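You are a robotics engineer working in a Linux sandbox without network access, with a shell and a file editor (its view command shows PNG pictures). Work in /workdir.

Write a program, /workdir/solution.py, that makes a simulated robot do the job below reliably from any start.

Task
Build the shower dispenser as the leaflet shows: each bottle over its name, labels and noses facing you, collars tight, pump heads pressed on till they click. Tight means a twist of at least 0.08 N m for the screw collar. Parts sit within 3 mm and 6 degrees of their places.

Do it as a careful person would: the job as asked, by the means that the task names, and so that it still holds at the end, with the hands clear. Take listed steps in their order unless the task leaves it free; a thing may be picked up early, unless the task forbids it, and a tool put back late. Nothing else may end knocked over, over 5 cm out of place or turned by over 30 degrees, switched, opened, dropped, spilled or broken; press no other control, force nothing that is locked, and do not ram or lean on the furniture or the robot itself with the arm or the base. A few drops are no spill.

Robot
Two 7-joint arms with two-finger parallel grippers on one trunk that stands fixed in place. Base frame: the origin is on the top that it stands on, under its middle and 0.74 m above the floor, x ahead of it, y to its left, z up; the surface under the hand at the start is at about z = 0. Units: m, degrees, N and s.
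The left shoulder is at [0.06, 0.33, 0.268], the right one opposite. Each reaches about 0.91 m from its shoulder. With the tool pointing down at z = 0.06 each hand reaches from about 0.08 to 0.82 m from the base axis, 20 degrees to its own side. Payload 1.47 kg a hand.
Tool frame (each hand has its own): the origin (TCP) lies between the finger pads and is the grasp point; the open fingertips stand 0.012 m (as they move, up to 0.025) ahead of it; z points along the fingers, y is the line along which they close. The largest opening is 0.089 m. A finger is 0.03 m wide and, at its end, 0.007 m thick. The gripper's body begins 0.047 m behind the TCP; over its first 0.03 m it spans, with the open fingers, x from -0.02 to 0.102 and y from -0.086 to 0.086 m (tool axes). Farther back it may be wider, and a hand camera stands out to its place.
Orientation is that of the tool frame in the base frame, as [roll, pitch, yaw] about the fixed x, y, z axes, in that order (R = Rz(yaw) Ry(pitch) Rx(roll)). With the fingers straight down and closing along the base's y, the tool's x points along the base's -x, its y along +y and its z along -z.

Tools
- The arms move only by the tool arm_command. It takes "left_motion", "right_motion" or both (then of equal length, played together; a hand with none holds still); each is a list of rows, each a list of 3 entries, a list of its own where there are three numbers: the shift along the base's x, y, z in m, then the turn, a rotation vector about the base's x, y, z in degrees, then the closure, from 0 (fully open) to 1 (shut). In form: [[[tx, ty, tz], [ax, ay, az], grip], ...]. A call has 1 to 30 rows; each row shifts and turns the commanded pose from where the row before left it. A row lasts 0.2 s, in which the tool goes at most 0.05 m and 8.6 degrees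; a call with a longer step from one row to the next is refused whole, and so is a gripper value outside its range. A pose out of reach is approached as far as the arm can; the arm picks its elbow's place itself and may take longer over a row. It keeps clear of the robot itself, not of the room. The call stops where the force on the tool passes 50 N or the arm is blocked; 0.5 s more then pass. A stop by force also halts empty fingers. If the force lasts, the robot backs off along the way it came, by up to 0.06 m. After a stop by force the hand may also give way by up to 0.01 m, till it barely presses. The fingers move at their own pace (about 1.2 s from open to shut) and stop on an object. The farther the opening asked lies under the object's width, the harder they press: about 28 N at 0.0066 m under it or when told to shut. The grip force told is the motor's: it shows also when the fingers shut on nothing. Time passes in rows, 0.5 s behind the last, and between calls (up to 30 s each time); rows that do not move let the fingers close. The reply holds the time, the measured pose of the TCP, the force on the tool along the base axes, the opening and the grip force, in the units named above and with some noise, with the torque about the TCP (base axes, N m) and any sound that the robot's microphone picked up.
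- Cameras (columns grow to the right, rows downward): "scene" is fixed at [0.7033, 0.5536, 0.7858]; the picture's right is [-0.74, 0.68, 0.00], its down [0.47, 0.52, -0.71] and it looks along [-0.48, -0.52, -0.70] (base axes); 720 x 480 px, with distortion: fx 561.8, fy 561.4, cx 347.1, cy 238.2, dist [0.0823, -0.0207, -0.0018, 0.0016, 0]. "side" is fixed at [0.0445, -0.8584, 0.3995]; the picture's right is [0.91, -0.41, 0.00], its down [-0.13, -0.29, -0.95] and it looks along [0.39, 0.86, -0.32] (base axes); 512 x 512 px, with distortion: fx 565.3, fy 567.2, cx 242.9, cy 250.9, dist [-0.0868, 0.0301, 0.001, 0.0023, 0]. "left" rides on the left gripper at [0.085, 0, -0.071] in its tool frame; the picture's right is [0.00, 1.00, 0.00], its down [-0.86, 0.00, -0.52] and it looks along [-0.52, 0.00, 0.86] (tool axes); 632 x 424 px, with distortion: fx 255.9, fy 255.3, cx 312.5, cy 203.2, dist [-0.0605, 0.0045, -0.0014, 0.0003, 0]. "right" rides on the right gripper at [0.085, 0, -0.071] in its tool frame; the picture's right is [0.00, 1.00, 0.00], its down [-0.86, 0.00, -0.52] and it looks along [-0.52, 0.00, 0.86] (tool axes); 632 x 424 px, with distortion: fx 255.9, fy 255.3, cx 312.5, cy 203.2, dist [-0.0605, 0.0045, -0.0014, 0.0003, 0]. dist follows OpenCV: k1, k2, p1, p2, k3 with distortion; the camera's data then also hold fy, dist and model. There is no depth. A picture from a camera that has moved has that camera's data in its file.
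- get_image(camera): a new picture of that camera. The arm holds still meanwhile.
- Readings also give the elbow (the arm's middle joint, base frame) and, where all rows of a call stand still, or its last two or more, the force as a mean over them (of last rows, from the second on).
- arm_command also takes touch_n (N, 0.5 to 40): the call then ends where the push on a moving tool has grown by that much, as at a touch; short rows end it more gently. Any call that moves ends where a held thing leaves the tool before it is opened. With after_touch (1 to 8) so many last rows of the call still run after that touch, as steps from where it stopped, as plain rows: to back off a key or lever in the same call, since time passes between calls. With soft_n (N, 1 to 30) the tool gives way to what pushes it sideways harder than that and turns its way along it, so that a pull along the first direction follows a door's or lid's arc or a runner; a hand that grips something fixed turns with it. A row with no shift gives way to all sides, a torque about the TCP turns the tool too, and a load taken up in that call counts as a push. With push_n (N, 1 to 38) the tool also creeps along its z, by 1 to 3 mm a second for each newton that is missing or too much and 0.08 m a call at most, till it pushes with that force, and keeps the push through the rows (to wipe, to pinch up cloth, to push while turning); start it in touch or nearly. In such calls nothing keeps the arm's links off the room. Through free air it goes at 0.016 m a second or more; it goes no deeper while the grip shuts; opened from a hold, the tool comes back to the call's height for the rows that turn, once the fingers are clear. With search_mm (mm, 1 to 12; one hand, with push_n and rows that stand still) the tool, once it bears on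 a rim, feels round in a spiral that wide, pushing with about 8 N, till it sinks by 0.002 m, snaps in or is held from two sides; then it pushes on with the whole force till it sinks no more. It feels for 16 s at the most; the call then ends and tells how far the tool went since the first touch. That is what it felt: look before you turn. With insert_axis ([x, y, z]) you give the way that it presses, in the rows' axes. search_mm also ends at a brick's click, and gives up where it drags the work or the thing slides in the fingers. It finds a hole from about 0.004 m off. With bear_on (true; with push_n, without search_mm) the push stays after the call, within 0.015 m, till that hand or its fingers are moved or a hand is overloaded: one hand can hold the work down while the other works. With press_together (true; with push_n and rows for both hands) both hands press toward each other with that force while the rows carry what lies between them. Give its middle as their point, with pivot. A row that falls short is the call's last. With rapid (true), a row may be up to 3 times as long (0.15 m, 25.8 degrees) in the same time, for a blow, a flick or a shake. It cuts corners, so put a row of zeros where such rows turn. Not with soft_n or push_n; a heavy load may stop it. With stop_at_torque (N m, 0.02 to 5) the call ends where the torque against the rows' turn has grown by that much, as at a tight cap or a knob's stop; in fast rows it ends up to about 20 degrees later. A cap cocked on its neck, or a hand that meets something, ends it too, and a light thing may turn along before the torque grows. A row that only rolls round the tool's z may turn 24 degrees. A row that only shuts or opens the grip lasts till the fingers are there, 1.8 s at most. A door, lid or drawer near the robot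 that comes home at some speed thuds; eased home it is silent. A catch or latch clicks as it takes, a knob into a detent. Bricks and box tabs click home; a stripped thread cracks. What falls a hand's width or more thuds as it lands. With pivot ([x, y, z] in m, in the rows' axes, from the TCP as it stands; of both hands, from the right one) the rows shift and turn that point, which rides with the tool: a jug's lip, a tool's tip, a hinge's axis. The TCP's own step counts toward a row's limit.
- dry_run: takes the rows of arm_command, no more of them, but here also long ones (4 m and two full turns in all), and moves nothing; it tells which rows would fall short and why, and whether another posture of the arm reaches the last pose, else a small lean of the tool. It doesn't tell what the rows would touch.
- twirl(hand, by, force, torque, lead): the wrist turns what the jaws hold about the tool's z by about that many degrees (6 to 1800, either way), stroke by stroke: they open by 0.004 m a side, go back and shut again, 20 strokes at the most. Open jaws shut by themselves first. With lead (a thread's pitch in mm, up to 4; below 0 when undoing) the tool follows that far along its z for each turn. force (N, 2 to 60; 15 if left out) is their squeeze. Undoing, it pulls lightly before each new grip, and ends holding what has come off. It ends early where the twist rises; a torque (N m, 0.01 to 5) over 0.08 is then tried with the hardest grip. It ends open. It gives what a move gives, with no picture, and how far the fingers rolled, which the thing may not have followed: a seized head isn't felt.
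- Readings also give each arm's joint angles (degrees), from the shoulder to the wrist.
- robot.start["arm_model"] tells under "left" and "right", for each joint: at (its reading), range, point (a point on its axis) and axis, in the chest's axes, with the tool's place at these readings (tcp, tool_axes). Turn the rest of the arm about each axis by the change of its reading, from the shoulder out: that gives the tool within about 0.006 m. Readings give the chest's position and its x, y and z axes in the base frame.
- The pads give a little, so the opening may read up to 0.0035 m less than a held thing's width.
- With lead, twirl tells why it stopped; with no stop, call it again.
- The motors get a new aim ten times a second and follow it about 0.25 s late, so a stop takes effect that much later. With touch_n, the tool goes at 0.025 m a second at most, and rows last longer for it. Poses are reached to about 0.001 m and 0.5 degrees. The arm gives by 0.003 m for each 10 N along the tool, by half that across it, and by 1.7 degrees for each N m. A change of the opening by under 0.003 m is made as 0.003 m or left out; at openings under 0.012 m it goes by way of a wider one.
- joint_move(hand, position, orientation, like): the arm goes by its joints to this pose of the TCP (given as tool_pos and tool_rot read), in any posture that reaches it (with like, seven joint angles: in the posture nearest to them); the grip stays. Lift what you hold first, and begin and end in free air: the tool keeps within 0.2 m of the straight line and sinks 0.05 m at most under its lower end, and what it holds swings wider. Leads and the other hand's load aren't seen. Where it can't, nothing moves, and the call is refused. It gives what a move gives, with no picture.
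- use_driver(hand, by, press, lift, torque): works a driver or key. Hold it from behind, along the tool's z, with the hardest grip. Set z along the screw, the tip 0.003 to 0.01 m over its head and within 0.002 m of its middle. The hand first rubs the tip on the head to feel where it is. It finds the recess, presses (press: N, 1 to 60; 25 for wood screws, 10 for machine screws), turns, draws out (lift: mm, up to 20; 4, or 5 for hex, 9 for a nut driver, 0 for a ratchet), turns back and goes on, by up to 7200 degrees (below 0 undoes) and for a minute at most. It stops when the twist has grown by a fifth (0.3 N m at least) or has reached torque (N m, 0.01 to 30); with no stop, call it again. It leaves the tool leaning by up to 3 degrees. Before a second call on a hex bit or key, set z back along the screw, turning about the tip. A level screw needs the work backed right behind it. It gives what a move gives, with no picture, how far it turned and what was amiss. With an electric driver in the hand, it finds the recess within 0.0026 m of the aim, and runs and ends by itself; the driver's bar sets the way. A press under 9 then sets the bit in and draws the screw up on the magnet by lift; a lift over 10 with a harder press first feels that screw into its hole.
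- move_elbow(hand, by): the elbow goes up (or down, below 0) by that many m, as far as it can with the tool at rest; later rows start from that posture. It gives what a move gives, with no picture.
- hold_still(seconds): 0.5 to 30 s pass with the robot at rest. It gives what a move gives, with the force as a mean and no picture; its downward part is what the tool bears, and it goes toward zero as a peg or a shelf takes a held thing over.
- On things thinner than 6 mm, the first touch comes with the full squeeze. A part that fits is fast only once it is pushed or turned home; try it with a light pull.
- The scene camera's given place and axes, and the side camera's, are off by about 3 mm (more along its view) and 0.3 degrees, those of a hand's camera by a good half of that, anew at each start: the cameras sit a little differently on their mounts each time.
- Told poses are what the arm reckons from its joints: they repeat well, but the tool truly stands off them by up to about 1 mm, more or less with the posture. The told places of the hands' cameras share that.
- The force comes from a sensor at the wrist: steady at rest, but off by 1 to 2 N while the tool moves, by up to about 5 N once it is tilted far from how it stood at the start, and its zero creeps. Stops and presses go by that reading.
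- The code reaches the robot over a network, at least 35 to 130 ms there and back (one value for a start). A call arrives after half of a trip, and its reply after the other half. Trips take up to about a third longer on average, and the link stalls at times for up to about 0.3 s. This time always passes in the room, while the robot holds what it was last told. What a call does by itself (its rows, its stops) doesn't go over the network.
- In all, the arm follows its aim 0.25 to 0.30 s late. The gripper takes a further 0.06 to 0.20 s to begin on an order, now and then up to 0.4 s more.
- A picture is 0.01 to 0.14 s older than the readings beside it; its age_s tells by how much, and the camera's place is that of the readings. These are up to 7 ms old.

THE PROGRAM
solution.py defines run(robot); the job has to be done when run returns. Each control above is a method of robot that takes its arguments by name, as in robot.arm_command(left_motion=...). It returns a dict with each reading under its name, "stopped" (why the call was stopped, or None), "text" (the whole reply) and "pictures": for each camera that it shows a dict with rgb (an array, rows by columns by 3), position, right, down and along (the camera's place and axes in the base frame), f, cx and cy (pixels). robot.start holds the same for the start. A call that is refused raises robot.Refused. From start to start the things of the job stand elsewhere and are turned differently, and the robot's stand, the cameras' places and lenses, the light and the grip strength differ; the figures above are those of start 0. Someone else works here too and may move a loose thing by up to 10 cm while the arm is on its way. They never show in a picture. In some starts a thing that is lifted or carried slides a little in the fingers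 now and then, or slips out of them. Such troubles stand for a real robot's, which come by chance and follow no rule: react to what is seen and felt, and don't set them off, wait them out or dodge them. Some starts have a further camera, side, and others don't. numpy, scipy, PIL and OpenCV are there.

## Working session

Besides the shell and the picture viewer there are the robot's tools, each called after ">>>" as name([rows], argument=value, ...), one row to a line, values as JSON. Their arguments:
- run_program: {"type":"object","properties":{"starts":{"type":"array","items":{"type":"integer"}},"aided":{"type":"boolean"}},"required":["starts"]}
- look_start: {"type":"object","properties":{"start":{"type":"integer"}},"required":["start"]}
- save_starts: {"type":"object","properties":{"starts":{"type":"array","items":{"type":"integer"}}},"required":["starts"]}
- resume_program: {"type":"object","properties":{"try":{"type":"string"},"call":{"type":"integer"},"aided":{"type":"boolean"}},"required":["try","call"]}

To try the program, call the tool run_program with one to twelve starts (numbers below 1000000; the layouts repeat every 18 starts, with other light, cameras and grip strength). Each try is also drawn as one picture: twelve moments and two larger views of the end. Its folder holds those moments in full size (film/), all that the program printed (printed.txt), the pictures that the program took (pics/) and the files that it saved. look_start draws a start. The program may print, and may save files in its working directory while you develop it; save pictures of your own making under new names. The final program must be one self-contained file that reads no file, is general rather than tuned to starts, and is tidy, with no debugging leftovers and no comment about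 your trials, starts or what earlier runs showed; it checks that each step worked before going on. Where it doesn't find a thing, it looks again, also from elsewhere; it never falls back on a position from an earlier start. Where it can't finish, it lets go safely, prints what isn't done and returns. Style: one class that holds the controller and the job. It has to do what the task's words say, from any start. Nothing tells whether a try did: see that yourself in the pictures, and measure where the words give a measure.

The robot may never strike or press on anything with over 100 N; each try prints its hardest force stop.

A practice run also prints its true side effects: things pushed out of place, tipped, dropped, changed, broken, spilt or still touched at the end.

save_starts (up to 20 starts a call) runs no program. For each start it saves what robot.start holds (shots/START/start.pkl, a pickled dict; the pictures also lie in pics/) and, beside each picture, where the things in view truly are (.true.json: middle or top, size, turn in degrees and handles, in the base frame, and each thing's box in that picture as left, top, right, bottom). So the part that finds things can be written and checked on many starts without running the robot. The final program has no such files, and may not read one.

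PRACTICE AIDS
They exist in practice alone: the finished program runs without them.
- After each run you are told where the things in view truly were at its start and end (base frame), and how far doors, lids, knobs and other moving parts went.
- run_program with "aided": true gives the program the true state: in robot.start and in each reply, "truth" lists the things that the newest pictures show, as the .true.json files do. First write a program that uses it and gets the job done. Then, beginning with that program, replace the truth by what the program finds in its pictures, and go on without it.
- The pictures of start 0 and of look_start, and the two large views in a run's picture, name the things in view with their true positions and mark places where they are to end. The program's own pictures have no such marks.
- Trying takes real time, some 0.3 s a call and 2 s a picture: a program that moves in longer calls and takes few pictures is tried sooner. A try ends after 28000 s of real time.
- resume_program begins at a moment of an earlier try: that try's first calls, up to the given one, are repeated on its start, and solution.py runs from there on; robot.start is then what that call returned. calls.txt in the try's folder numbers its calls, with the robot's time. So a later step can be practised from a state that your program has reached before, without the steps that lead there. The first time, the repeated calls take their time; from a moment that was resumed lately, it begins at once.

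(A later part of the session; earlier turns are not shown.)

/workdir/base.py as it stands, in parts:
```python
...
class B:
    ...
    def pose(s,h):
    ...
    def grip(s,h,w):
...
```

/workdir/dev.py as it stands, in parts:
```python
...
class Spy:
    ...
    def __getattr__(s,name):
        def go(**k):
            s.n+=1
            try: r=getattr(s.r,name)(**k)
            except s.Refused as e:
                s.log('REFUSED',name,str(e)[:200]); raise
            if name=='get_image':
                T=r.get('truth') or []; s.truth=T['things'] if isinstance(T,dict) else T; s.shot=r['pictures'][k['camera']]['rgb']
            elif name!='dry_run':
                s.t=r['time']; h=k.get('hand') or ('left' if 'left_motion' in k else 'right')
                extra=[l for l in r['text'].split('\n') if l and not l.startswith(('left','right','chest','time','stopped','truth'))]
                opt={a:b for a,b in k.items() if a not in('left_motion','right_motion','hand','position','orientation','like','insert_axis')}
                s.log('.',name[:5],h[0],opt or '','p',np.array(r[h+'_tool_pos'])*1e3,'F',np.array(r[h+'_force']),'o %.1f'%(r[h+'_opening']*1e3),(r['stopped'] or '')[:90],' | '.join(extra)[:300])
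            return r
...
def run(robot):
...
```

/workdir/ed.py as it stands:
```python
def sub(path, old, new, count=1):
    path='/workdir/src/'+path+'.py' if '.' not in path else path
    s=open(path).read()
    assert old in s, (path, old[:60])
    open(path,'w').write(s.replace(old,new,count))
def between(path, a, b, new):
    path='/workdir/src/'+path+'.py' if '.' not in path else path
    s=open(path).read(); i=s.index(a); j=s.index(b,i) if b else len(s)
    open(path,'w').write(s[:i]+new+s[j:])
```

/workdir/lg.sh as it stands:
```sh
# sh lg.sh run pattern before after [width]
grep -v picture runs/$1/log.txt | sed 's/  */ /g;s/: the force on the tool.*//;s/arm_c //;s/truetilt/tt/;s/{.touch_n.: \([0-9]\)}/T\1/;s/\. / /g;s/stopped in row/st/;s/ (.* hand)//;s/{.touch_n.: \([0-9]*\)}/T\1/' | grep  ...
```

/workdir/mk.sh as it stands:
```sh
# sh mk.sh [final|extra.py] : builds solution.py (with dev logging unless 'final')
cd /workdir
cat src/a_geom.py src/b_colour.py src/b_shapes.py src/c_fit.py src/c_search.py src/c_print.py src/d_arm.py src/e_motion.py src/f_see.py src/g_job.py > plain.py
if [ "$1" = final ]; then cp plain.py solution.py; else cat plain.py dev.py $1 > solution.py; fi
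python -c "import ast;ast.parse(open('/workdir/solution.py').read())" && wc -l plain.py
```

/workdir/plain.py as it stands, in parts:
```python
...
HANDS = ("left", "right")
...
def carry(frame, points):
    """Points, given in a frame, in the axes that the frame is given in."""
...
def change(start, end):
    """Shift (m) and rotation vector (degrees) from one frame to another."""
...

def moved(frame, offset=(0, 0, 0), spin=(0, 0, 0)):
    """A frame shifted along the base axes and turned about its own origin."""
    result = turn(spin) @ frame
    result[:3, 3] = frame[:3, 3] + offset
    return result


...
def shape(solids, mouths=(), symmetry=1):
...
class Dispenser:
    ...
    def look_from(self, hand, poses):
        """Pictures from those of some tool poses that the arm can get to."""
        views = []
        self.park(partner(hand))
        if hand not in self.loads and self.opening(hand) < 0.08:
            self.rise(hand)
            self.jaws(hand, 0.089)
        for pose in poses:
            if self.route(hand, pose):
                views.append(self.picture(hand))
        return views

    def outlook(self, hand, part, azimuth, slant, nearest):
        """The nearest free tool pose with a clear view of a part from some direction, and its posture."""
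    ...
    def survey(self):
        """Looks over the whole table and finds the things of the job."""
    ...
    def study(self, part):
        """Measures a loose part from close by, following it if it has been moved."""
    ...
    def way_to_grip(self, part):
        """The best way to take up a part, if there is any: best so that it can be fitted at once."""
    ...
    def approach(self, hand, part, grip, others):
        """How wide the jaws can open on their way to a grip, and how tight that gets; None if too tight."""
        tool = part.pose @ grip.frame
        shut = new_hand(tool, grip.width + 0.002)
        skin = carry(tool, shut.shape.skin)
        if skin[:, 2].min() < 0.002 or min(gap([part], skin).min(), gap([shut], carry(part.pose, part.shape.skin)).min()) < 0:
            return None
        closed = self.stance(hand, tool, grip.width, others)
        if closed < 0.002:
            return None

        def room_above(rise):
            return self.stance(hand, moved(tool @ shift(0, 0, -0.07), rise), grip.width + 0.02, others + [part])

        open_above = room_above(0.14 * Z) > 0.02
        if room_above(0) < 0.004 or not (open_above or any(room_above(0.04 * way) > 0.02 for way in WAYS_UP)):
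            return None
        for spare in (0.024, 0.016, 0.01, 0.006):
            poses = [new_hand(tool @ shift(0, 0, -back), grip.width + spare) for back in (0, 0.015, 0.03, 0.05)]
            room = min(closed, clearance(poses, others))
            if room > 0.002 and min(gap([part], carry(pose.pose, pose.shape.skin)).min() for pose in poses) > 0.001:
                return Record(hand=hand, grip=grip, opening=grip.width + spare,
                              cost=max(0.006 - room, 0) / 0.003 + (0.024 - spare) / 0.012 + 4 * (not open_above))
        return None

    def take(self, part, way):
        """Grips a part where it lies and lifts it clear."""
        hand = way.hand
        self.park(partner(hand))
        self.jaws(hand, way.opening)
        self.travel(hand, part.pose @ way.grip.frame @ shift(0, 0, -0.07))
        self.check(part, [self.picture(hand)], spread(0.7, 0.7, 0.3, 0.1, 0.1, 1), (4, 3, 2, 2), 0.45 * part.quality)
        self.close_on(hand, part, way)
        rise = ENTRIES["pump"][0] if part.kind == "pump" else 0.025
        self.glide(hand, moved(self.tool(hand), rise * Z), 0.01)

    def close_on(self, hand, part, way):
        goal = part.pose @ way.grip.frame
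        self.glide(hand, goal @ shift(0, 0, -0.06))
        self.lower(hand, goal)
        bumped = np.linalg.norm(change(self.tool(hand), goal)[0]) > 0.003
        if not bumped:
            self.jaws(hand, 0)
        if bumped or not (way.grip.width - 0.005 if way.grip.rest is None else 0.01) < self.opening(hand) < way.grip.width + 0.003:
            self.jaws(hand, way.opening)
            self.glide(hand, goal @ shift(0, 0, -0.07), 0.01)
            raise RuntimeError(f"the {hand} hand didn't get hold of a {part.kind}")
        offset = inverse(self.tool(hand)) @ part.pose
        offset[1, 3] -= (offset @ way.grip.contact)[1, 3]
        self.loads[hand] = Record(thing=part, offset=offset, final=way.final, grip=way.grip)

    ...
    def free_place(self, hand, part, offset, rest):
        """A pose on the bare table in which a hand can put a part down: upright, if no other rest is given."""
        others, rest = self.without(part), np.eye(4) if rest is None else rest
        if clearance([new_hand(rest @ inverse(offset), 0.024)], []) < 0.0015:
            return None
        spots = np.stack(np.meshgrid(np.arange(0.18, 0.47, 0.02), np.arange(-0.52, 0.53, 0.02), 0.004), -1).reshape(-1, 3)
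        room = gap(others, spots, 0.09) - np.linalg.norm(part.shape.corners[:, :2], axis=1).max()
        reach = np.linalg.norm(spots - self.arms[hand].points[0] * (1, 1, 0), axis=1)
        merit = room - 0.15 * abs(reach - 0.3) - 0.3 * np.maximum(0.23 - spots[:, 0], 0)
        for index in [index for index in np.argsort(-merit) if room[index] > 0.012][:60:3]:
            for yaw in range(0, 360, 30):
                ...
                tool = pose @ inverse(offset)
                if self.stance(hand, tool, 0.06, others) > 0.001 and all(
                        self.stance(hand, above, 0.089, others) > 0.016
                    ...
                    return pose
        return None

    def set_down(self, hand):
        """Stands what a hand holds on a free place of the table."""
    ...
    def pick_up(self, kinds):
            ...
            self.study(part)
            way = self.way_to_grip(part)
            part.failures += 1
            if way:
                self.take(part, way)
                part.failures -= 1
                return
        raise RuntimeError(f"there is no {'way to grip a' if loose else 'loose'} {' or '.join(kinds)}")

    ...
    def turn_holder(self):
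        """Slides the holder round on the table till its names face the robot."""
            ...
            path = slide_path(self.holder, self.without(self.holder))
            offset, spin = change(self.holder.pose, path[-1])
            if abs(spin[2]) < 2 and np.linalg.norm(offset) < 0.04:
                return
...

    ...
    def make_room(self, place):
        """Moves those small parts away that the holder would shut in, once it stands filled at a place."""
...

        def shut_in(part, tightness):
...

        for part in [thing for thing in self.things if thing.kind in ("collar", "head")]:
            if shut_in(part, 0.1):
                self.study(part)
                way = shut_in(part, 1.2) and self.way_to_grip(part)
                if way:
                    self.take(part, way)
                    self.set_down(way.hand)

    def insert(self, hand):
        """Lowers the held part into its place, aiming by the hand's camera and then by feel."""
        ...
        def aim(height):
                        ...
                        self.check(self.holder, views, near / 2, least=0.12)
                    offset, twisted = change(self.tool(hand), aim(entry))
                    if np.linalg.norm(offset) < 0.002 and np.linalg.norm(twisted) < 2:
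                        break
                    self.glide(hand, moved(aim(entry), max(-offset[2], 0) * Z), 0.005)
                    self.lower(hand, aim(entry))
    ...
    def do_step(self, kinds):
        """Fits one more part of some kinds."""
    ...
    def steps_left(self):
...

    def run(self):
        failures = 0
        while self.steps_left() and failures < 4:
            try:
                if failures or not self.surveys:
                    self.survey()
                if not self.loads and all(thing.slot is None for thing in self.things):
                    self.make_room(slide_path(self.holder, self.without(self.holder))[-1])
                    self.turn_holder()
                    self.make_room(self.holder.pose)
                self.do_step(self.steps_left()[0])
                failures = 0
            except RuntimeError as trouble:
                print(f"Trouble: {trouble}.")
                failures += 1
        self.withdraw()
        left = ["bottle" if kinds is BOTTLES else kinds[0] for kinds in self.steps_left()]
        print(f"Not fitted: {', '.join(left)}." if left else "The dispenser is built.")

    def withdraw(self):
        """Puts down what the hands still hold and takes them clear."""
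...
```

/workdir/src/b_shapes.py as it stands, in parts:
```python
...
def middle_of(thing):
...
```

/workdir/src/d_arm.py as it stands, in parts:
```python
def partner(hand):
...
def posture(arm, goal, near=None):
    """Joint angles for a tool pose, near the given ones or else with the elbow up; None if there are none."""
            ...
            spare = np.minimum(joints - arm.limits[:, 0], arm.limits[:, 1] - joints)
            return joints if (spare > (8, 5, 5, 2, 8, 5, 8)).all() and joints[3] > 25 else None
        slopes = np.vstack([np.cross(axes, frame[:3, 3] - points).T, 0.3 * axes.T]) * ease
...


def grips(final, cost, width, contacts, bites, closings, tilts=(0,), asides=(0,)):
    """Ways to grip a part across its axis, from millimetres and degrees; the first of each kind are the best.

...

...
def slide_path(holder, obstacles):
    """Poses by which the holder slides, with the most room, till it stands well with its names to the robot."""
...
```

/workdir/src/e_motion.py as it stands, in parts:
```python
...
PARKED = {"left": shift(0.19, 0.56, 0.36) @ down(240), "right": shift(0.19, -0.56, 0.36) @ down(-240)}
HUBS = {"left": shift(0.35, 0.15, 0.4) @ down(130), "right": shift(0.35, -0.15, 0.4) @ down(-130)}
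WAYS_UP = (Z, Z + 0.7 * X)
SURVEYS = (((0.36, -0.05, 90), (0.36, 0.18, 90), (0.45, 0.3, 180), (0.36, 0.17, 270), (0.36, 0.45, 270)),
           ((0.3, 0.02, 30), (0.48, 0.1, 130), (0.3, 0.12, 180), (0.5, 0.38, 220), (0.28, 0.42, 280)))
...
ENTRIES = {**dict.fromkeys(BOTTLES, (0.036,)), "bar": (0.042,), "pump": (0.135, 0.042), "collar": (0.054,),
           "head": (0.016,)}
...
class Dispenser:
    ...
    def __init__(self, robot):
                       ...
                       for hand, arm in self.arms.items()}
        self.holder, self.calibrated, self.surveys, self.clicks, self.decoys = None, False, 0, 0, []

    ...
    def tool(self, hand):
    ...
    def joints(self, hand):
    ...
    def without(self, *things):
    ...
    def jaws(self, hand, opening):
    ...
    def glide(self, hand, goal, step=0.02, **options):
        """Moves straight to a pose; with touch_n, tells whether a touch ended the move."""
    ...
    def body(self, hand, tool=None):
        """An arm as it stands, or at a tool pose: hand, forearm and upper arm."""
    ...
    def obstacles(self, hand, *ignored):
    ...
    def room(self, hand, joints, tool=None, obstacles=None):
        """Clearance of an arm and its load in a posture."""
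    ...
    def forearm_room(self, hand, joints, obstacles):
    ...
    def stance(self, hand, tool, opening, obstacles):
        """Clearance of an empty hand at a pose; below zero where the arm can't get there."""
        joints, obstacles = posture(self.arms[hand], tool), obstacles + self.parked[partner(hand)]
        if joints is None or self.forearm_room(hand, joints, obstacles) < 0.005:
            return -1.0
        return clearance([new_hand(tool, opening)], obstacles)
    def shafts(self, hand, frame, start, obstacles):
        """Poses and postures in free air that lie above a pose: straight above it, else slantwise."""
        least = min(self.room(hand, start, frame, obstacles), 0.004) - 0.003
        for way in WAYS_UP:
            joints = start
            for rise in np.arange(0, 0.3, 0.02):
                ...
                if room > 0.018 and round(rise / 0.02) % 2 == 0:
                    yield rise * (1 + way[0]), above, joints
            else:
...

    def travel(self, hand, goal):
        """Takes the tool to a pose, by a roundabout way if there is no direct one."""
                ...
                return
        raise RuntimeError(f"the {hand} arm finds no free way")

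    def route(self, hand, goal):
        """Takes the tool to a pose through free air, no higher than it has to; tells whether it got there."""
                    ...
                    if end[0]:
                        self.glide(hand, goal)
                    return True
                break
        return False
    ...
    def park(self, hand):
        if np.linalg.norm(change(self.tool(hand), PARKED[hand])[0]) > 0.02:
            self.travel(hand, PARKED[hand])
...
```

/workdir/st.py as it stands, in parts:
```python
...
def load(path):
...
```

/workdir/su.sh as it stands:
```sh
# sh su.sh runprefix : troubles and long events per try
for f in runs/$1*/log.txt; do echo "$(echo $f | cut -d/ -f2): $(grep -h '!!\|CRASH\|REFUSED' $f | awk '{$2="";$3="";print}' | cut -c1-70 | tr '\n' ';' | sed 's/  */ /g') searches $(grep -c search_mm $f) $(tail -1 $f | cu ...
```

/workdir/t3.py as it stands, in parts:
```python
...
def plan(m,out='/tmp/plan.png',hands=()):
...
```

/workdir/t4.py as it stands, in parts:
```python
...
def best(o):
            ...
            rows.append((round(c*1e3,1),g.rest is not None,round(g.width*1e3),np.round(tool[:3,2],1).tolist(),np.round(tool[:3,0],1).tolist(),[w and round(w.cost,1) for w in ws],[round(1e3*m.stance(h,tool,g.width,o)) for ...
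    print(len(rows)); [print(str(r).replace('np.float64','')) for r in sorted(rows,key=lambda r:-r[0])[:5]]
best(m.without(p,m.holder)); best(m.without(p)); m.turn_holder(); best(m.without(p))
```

```bash
cd /workdir && python - <<'EOF'
from ed import *
sub('e_motion','''self.clicks, self.decoys = None, False, 0, 0, []''','''self.clicks = None, False, 0, 0
        self.decoys, self.barred = [], []''')
sub('e_motion','''        if joints is None or self.forearm_room(hand, joints, obstacles) < 0.005:
            return -1.0''','''        if joints is None or self.forearm_room(hand, joints, obstacles) < 0.005 or any(
                other == hand and alike(pose, tool, 0.03, 12) for other, pose in self.barred):
            return -1.0''')
sub('e_motion','''                return
        raise RuntimeError(f"the {hand} arm finds no free way")''','''                return
        self.barred.append((hand, goal))
        raise RuntimeError(f"the {hand} arm finds no free way")''')
sub('e_motion','''                        self.glide(hand, goal)
                    return True
''','''                        self.glide(hand, goal)
                    return alike(self.tool(hand), goal, 0.006, 4)
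''')
sub('e_motion','''        if np.linalg.norm(change(self.tool(hand), PARKED[hand])[0]) > 0.02:''','''        if not alike(self.tool(hand), PARKED[hand], 0.02, 180):''')
sub('a_geom','''def moved(frame''','''def alike(first, second, distance, degrees):
    offset, spin = change(first, second)
    return np.linalg.norm(offset) <= distance and np.linalg.norm(spin) <= degrees


def moved(frame''')
sub('d_arm','(8, 5, 5, 2, 8, 5, 8)','(8, 5, 5, 4, 8, 5, 8)')
sub('g_job','''        bumped = np.linalg.norm(change(self.tool(hand), goal)[0]) > 0.003
        if not bumped:
            self.jaws(hand, 0)
''','''        bumped = not alike(self.tool(hand), goal, 0.003, 5)
        if bumped:
            self.barred.append((hand, goal))
        else:
            self.jaws(hand, 0)
''')
sub('g_job','''                if self.stance(hand, tool, 0.06, others) > 0.001 and all(''','''                wrist = carry(tool, -0.25 * Z) - self.arms[hand].points[0]
                if np.linalg.norm(wrist) > 0.26 and self.stance(hand, tool, 0.06, others) > 0.001 and all(''')
sub('g_job','''                    offset, twisted = change(self.tool(hand), aim(entry))
                    if np.linalg.norm(offset) < 0.002 and np.linalg.norm(twisted) < 2:
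                        break
                    self.glide(hand, moved(aim(entry), max(-offset[2], 0) * Z), 0.005)''','''                    if alike(self.tool(hand), aim(entry), 0.002, 2):
                        break
                    self.glide(hand, moved(aim(entry), max(self.tool(hand)[2, 3] - aim(entry)[2, 3], 0) * Z), 0.005)''')
sub('g_job','''            offset, spin = change(self.holder.pose, path[-1])
            if abs(spin[2]) < 2 and np.linalg.norm(offset) < 0.04:''','''            if alike(self.holder.pose, path[-1], 0.04, 2):''')
sub('g_job','''if thing.kind in ("collar", "head")]:
            if shut_in(part, 0.1):
                self.study(part)
                way = shut_in(part, 1.2) and self.way_to_grip(part)
                if way:
                    self.take(part, way)
                    self.set_down(way.hand)
''','''if thing.kind in ("collar", "head") and thing.failures < 2]:
            if shut_in(part, 0.1):
                self.study(part)
                way = shut_in(part, 1.2) and self.way_to_grip(part)
                if way:
                    self.take(part, way)
                    self.set_down(way.hand)
''')
sub('g_job','''            way = self.way_to_grip(part)
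            part.failures += 1
            if way:
                self.take(part, way)
                part.failures -= 1
                return
''','''            way = self.way_to_grip(part)
            if way:
                return self.take(part, way)
            part.failures += 1
''')
sub('g_job','''        hand = way.hand
        self.park(partner(hand))''','''        hand = way.hand
        part.failures += 1
        self.park(partner(hand))''')
sub('g_job','''        self.glide(hand, moved(self.tool(hand), rise * Z), 0.01)

''','''        self.glide(hand, moved(self.tool(hand), rise * Z), 0.01)
        part.failures -= 1

''')
between('g_job','''    def run(self):''','''        self.withdraw()''','''    def run(self):
        failures = 0
        while self.steps_left() and failures < 8:
            try:
                for hand in [hand for hand, load in self.loads.items() if load.thing.kind != "pump" and failures < 3]:
                    self.set_down(hand)
                if failures or not self.surveys:
                    self.survey()
                if not self.loads and all(thing.slot is None for thing in self.things):
                    self.make_room(slide_path(self.holder, self.without(self.holder))[-1])
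                    self.turn_holder()
                    self.make_room(self.holder.pose)
                self.do_step(self.steps_left()[0])
                failures, self.barred = 0, []
            except RuntimeError as trouble:
                print(f"Trouble: {trouble}.")
                failures += 1
''')
EOF
sed -i "s/if l and not l.startswith(('left','right','chest','time','stopped','truth'))/if l and not l.startswith(('left_','right_','left j','right j','chest','time','stopped','truth'))/" dev.py; sh mk.sh; sh su.sh 013; sh lg.sh 013_start7 'no camera' 5 2 130 1;  sh lg.sh 013_start3 '!!' 6 1 130 1
```

```text
1788 plain.py
013_start1:  searches 0  418   833  . picture r
013_start3: 216 insert the right arm finds no free way; searches 0  423   859  . picture r
013_start7: 133 insert the green slipped out of the left hand;168 study no camera gets a close view of the collar;204 study no camera gets a close view of the collar;394 insert the bar slipped out of the left hand; searches 0  695  1531  . picture r
 166 462  r p [ 266.7 -316.1 118.4] F [-0.2 0.2 0 ] o 88.8 
 167 462 < study cpu2 collar [ 291.6 -301.6 17.7] y49.7 t0.0 q0.54 ERR [ 0.6 -0.6 -1.3] dy0.0 tt 0 
 167 462 > make_room
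 167 462 > study collar [ 291.6 -301.6 17.7] y49.7 t0.0 q0.54
 168 495  joint r p [ 190 -560.2 360.1] F [ 0 0.4 -0.4] o 88.8 
 168 495 !! study no camera gets a close view of the collar
 168 495 > survey
 169 500  joint l p [360.3 -49.1 360.7] F [-0.2 -0.1 -0.2] o 88.4 
 212 486  r p [ 256.6 -241.4 92.4] F [ 0.1 0.2 -0.1] o 42.4 
 213 492  r T5 p [ 266.4 -268.7 40.9] F [-0.1 0.3 0.1] o 42.4 
 214 493  r T5 p [ 266.4 -269.9 40 ] F [0 0.1 0.1] o 42.4 
 215 494  r p [ 266.5 -269.8 40 ] F [0.2 0.2 0.3] o 31.6 
 216 496  r p [ 266.3 -269.6 65.1] F [ 0.2 -0.1 -0.3] o 31.6 
 216 496 > insert right
 216 496 !! insert the right arm finds no free way
 216 496 > survey
```

```bash
cd /workdir && cat > /tmp/a.py <<'EOF'
import sys; sys.path.insert(0,'/workdir')
from t3 import *
m=load('013_start7/state_fail168.pkl'); a=plan(m)
p=min([t for t in m.things if t.kind=='collar'],key=lambda t:abs(middle_of(t)[1]+.3))
for h in HANDS:
    O=[m.outlook(h,p,az,36,.16+.6*p.shape.radius) for az in range(0,360,30)]; print(h,[o and (o.azimuth,round(o.distance,2)) for o in O])
m=load('013_start3/state_fail216.pkl'); h='right'; b=plan(m,hands=m.body(h)[:1]); t=m.tool(h); print(t[:3,:3].T.ravel()*10,m.joints(h))
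for way in WAYS_UP+(Z-.7*X,):
    j=m.joints(h); R=[]
    for r in np.arange(0,.2,.02):
        g=moved(t,r*way); j=posture(m.arms[h],g,j)
        if j is None: R.append(None); break
        R.append(round(m.room(h,j,g)*1e3))
    print(way,R)
cv2.imwrite('/tmp/plan.png',np.hstack([a[80:,300:],b[80:,300:]]))
EOF
python /tmp/a.py 2>&1 | sed 's/np.float64//g'
```

```text
left [None, None, None, None, None, None, None, None, None, (270, (0.32)), None, (330, (0.23))]
right [None, None, (60, (0.23)), (90, (0.26)), (120, (0.29)), None, (180, (0.32)), None, None, (270, (0.32)), (300, (0.29)), (330, (0.23))]
[-3.   8.1 -5.   9.4  3.4 -0.   1.7 -4.7 -8.7] [ 39.9 -24.1  -0.2 172.  -37.8  49.9 -40.9]
[0. 0. 1.] [5, 0, 9, 18, 21, 24, 30, 30, 30, 30]
[0.7 0.  1. ] [5, -5, -10, -5, -5, -11, -5, 9, 30, 30]
[-0.7  0.   1. ] [5, 12, 26, 30, 30, 16, 12, 3, -4, -10]
```

View /tmp/plan.png

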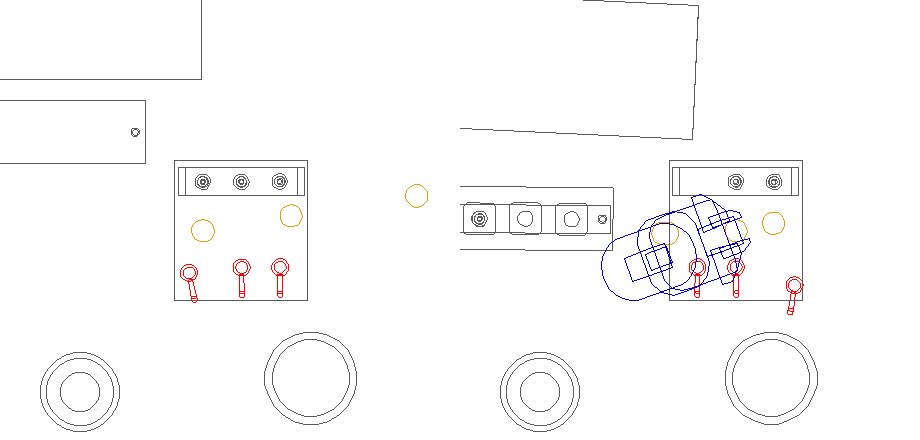

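```bash
cd /workdir && python - <<'EOF'
from ed import *
sub('e_motion','''        for way in WAYS_UP:
            joints = start''','''        for way in ways_up(frame):
            joints = start''')
sub('e_motion','''                    yield rise * (1 + way[0]), above, joints''','''                    yield rise * np.linalg.norm(way) ** 3, above, joints''')
sub('e_motion','''WAYS_UP = (Z, Z + 0.7 * X)
''','')
sub('d_arm','''def grips(final''','''def ways_up(tool):
    """Directions in which a tool may rise: straight up, back along its fingers, or out from the robot."""
    return Z, Z - 1.4 * tool[:3, 2] * (1, 1, 0), Z + 0.7 * X


def grips(final''')
sub('g_job','for way in WAYS_UP)','for way in ways_up(tool))')
sub('g_job','''        closed = self.stance(hand, tool, grip.width, others)
        if closed < 0.002:''','''        closed = self.stance(hand, tool, grip.width, others)
        if closed < 0.002 or self.stance(hand, moved(tool, 0.012 * Z), grip.width, others) < 0.001:''')
sub('g_job','''        rise = ENTRIES["pump"][0] if part.kind == "pump" else 0.025''','''        rise = ENTRIES["pump"][0] if part.kind == "pump" else 0.012''')
between('e_motion','''    def travel(self''','''    def route(''','''    def reach(self, hand, goal):
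        """Takes the tool to a pose, by a roundabout way if there is no direct one; tells whether it got there."""
        return posture(self.arms[hand], goal) is not None and any(
            (via is None or self.route(hand, via)) and self.route(hand, goal) for via in (None, HUBS[hand], PARKED[hand]))

    def travel(self, hand, goal):
        if not self.reach(hand, goal):
            self.barred.append((hand, goal))
            raise RuntimeError(f"the {hand} arm finds no free way")

''')
sub('f_see','if self.route(hand, pose):','if self.reach(hand, pose):')
EOF
sh mk.sh; cat > /tmp/a.py <<'EOF'
import sys; sys.path.insert(0,'/workdir')
from t3 import *
m=load('013_start7/state_fail168.pkl'); h='right'
p=min([t for t in m.things if t.kind=='collar'],key=lambda t:abs(middle_of(t)[1]+.3))
for az in range(0,360,30):
    o=m.outlook(h,p,az,36,.16+.6*p.shape.radius)
    if o:
        m=load('013_start7/state_fail168.pkl'); j=posture(m.arms[h],o.pose)
        print(az,o.pose[:3,3]*1e3,j,[round(s[0],2) for s in m.shafts(h,o.pose,j,m.obstacles(h))],m.route(h,o.pose),m.reach(h,o.pose)); p=min([t for t in m.things if t.kind=='collar'],key=lambda t:abs(middle_of(t)[1]+.3))
m=load('013_start3/state_fail216.pkl'); print([round(s[0],2) for s in m.shafts(h,m.tool(h),m.joints(h),m.obstacles(h))])
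EOF
python /tmp/a.py 2>&1 | sed 's/np.float64//g'
```

```text
1794 plain.py
60 [ 269.  -340.9  141.9] [ -7.3 -56.5  -0.2 173.8   5.1  60.9 110.1] [(0.0), (0.04), (0.08), (0.12), (0.16), (0.2), (0.24), (0.28)] True True
90 [ 291.6 -364.6  166.1] [-12.6 -46.3  -0.2 164.7   5.3  62.8  74.7] [(0.0), (0.04), (0.08), (0.12), (0.16), (0.2), (0.24), (0.28)] True True
120 [ 331.9 -371.4  190.4] [-11.4 -34.7  -0.1 153.7   4.1  64.4  46.6] [(0.0), (0.04), (0.08), (0.12), (0.16), (0.2), (0.24), (0.28)] True True
180 [ 389.9 -301.6  214.7] [  4.7 -22.1  -0.  140.1   0.4  67.    4.5] [(0.0), (0.04), (0.08), (0.12), (0.16), (0.2), (0.24), (0.28)] True True
270 [ 291.6 -203.4  214.7] [ 32.  -39.6   0.1 152.7  -4.4  69.6 -56.3] [(0.0), (0.04), (0.08), (0.12), (0.16), (0.2), (0.24), (0.28)] True True
300 [ 251.3 -231.8  190.4] [ 32.  -55.    0.2 164.7  -5.1  70.5 -86.2] [(0.0), (0.04), (0.08), (0.12), (0.16), (0.2), (0.24), (0.28)] True True
330 [ 252.4 -278.9  141.9] [  18.6  -62.7    0.2  176.2   -4.    63.3 -129.6] [(0.0), (0.04), (0.08), (0.12), (0.16), (0.2), (0.24), (0.28)] True True
[(0.15), (0.22), (0.29), (0.36), (0.44), (0.51)]
```

```bash
cd /workdir && cat m.sh && timeout 570 sh m.sh 2>&1 | cut -c1-220 | tail -24
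```

```text
(python t1.py 22 23 28 29 33 > /tmp/a 2>&1) & (python t1.py 24 30 31 32 35 > /tmp/b 2>&1); wait; cat /tmp/a /tmp/b | sed 's/np.float64//g;s/ near \[\]//' | grep -v "is built" | cut -c1-270
22  Hr3/3 grL0 brL0 crL7*s crL0 baL2 puR1 puR0 puR0 coR4[6s] coR3[4s] coR1 heR1 heR1 heR7*[4s] bad 24 sim 1395 cpu 77
23  ? ? Hr18/18 ? ? grL0 crL0 brL0 baL3 puR1 puR0 puR0 coR3[4s] coR2 coR4[4s] heR1 heR1 heR16*P heR6* bad 0 sim 1474 cpu 144
28  Hr7/7 crL0 grL12*P brL8*s brL0 grL7*s grL0 baL1 puR0 puR0 puR1 coR2 coR2 coR6*[5s]s coR1 heR2 heR1 heR1 bad 0 sim 1532 cpu 73
29  Hl5/5 brL2 crL1 grL10*s grL0 baL3 puR0 puR0 puR0 coR2[3s] coR3 coR3 heR1 heR2 heR2 bad 0 sim 1370 cpu 70
33  ? heR8*[3s]s Hl6/6 brL0 grL0 crL0 baL3 puR1 puR1 puR0 coR2[3s] coR2 coR3 heR1 heR2 heR0 bad 0 sim 1352 cpu 77
24  ? heR16*P Hr14/14 grL0 crL0 brL8*s brL0 baL1 puR1 puR0 puR0 coR2 coR2 coR3 heR1 heR1 heR6* bad 0 sim 1468 cpu 67
30  Hr25/25 brL0 grL0 crL0 baL1 puR1 puR1 puR1 coR1 coR2 coR2 heR3 heR2 heR5* bad 0 sim 1367 cpu 95
31  Hl16/16 grL0 crL0 brL0 baL1 puR1 puR0 puR0 coR2 coR1 coR1 heR2 heR1 heR6* bad 0 sim 1355 cpu 61
32  ? Hr19/19 ? crL0 grL7*s grL0 brL8*s brL0 baL1 puR0 puR0 puR0 coR3[3s] coR2 coR2[3s] heR1 heR1 heR1 bad 0 sim 1480 cpu 108
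35  Hr8/8 crL0 brL0 grL0 baL1 puR1 puR0 puR1 coR2[3s] coR2 coR3 heR1 heR1 heR5* bad 0 sim 1358 cpu 75
```

```bash
cd /workdir && grep -n "bad" mock.py t1.py | cut -c1-260
```

```text
mock.py:15:            if j2 is None: s.bad=getattr(s,'bad',0)+1
mock.py:48:    print(n,m.say,f'bad {getattr(m.robot,"bad",0)} sim {m.robot.t:.0f} cpu {time.time()-t0:.0f}',flush=True)
t1.py:33:    print(n,m.say,f'bad {getattr(m.robot,"bad",0)} sim {m.robot.t:.0f} cpu {time.time()-t0:.0f}',flush=True)
```

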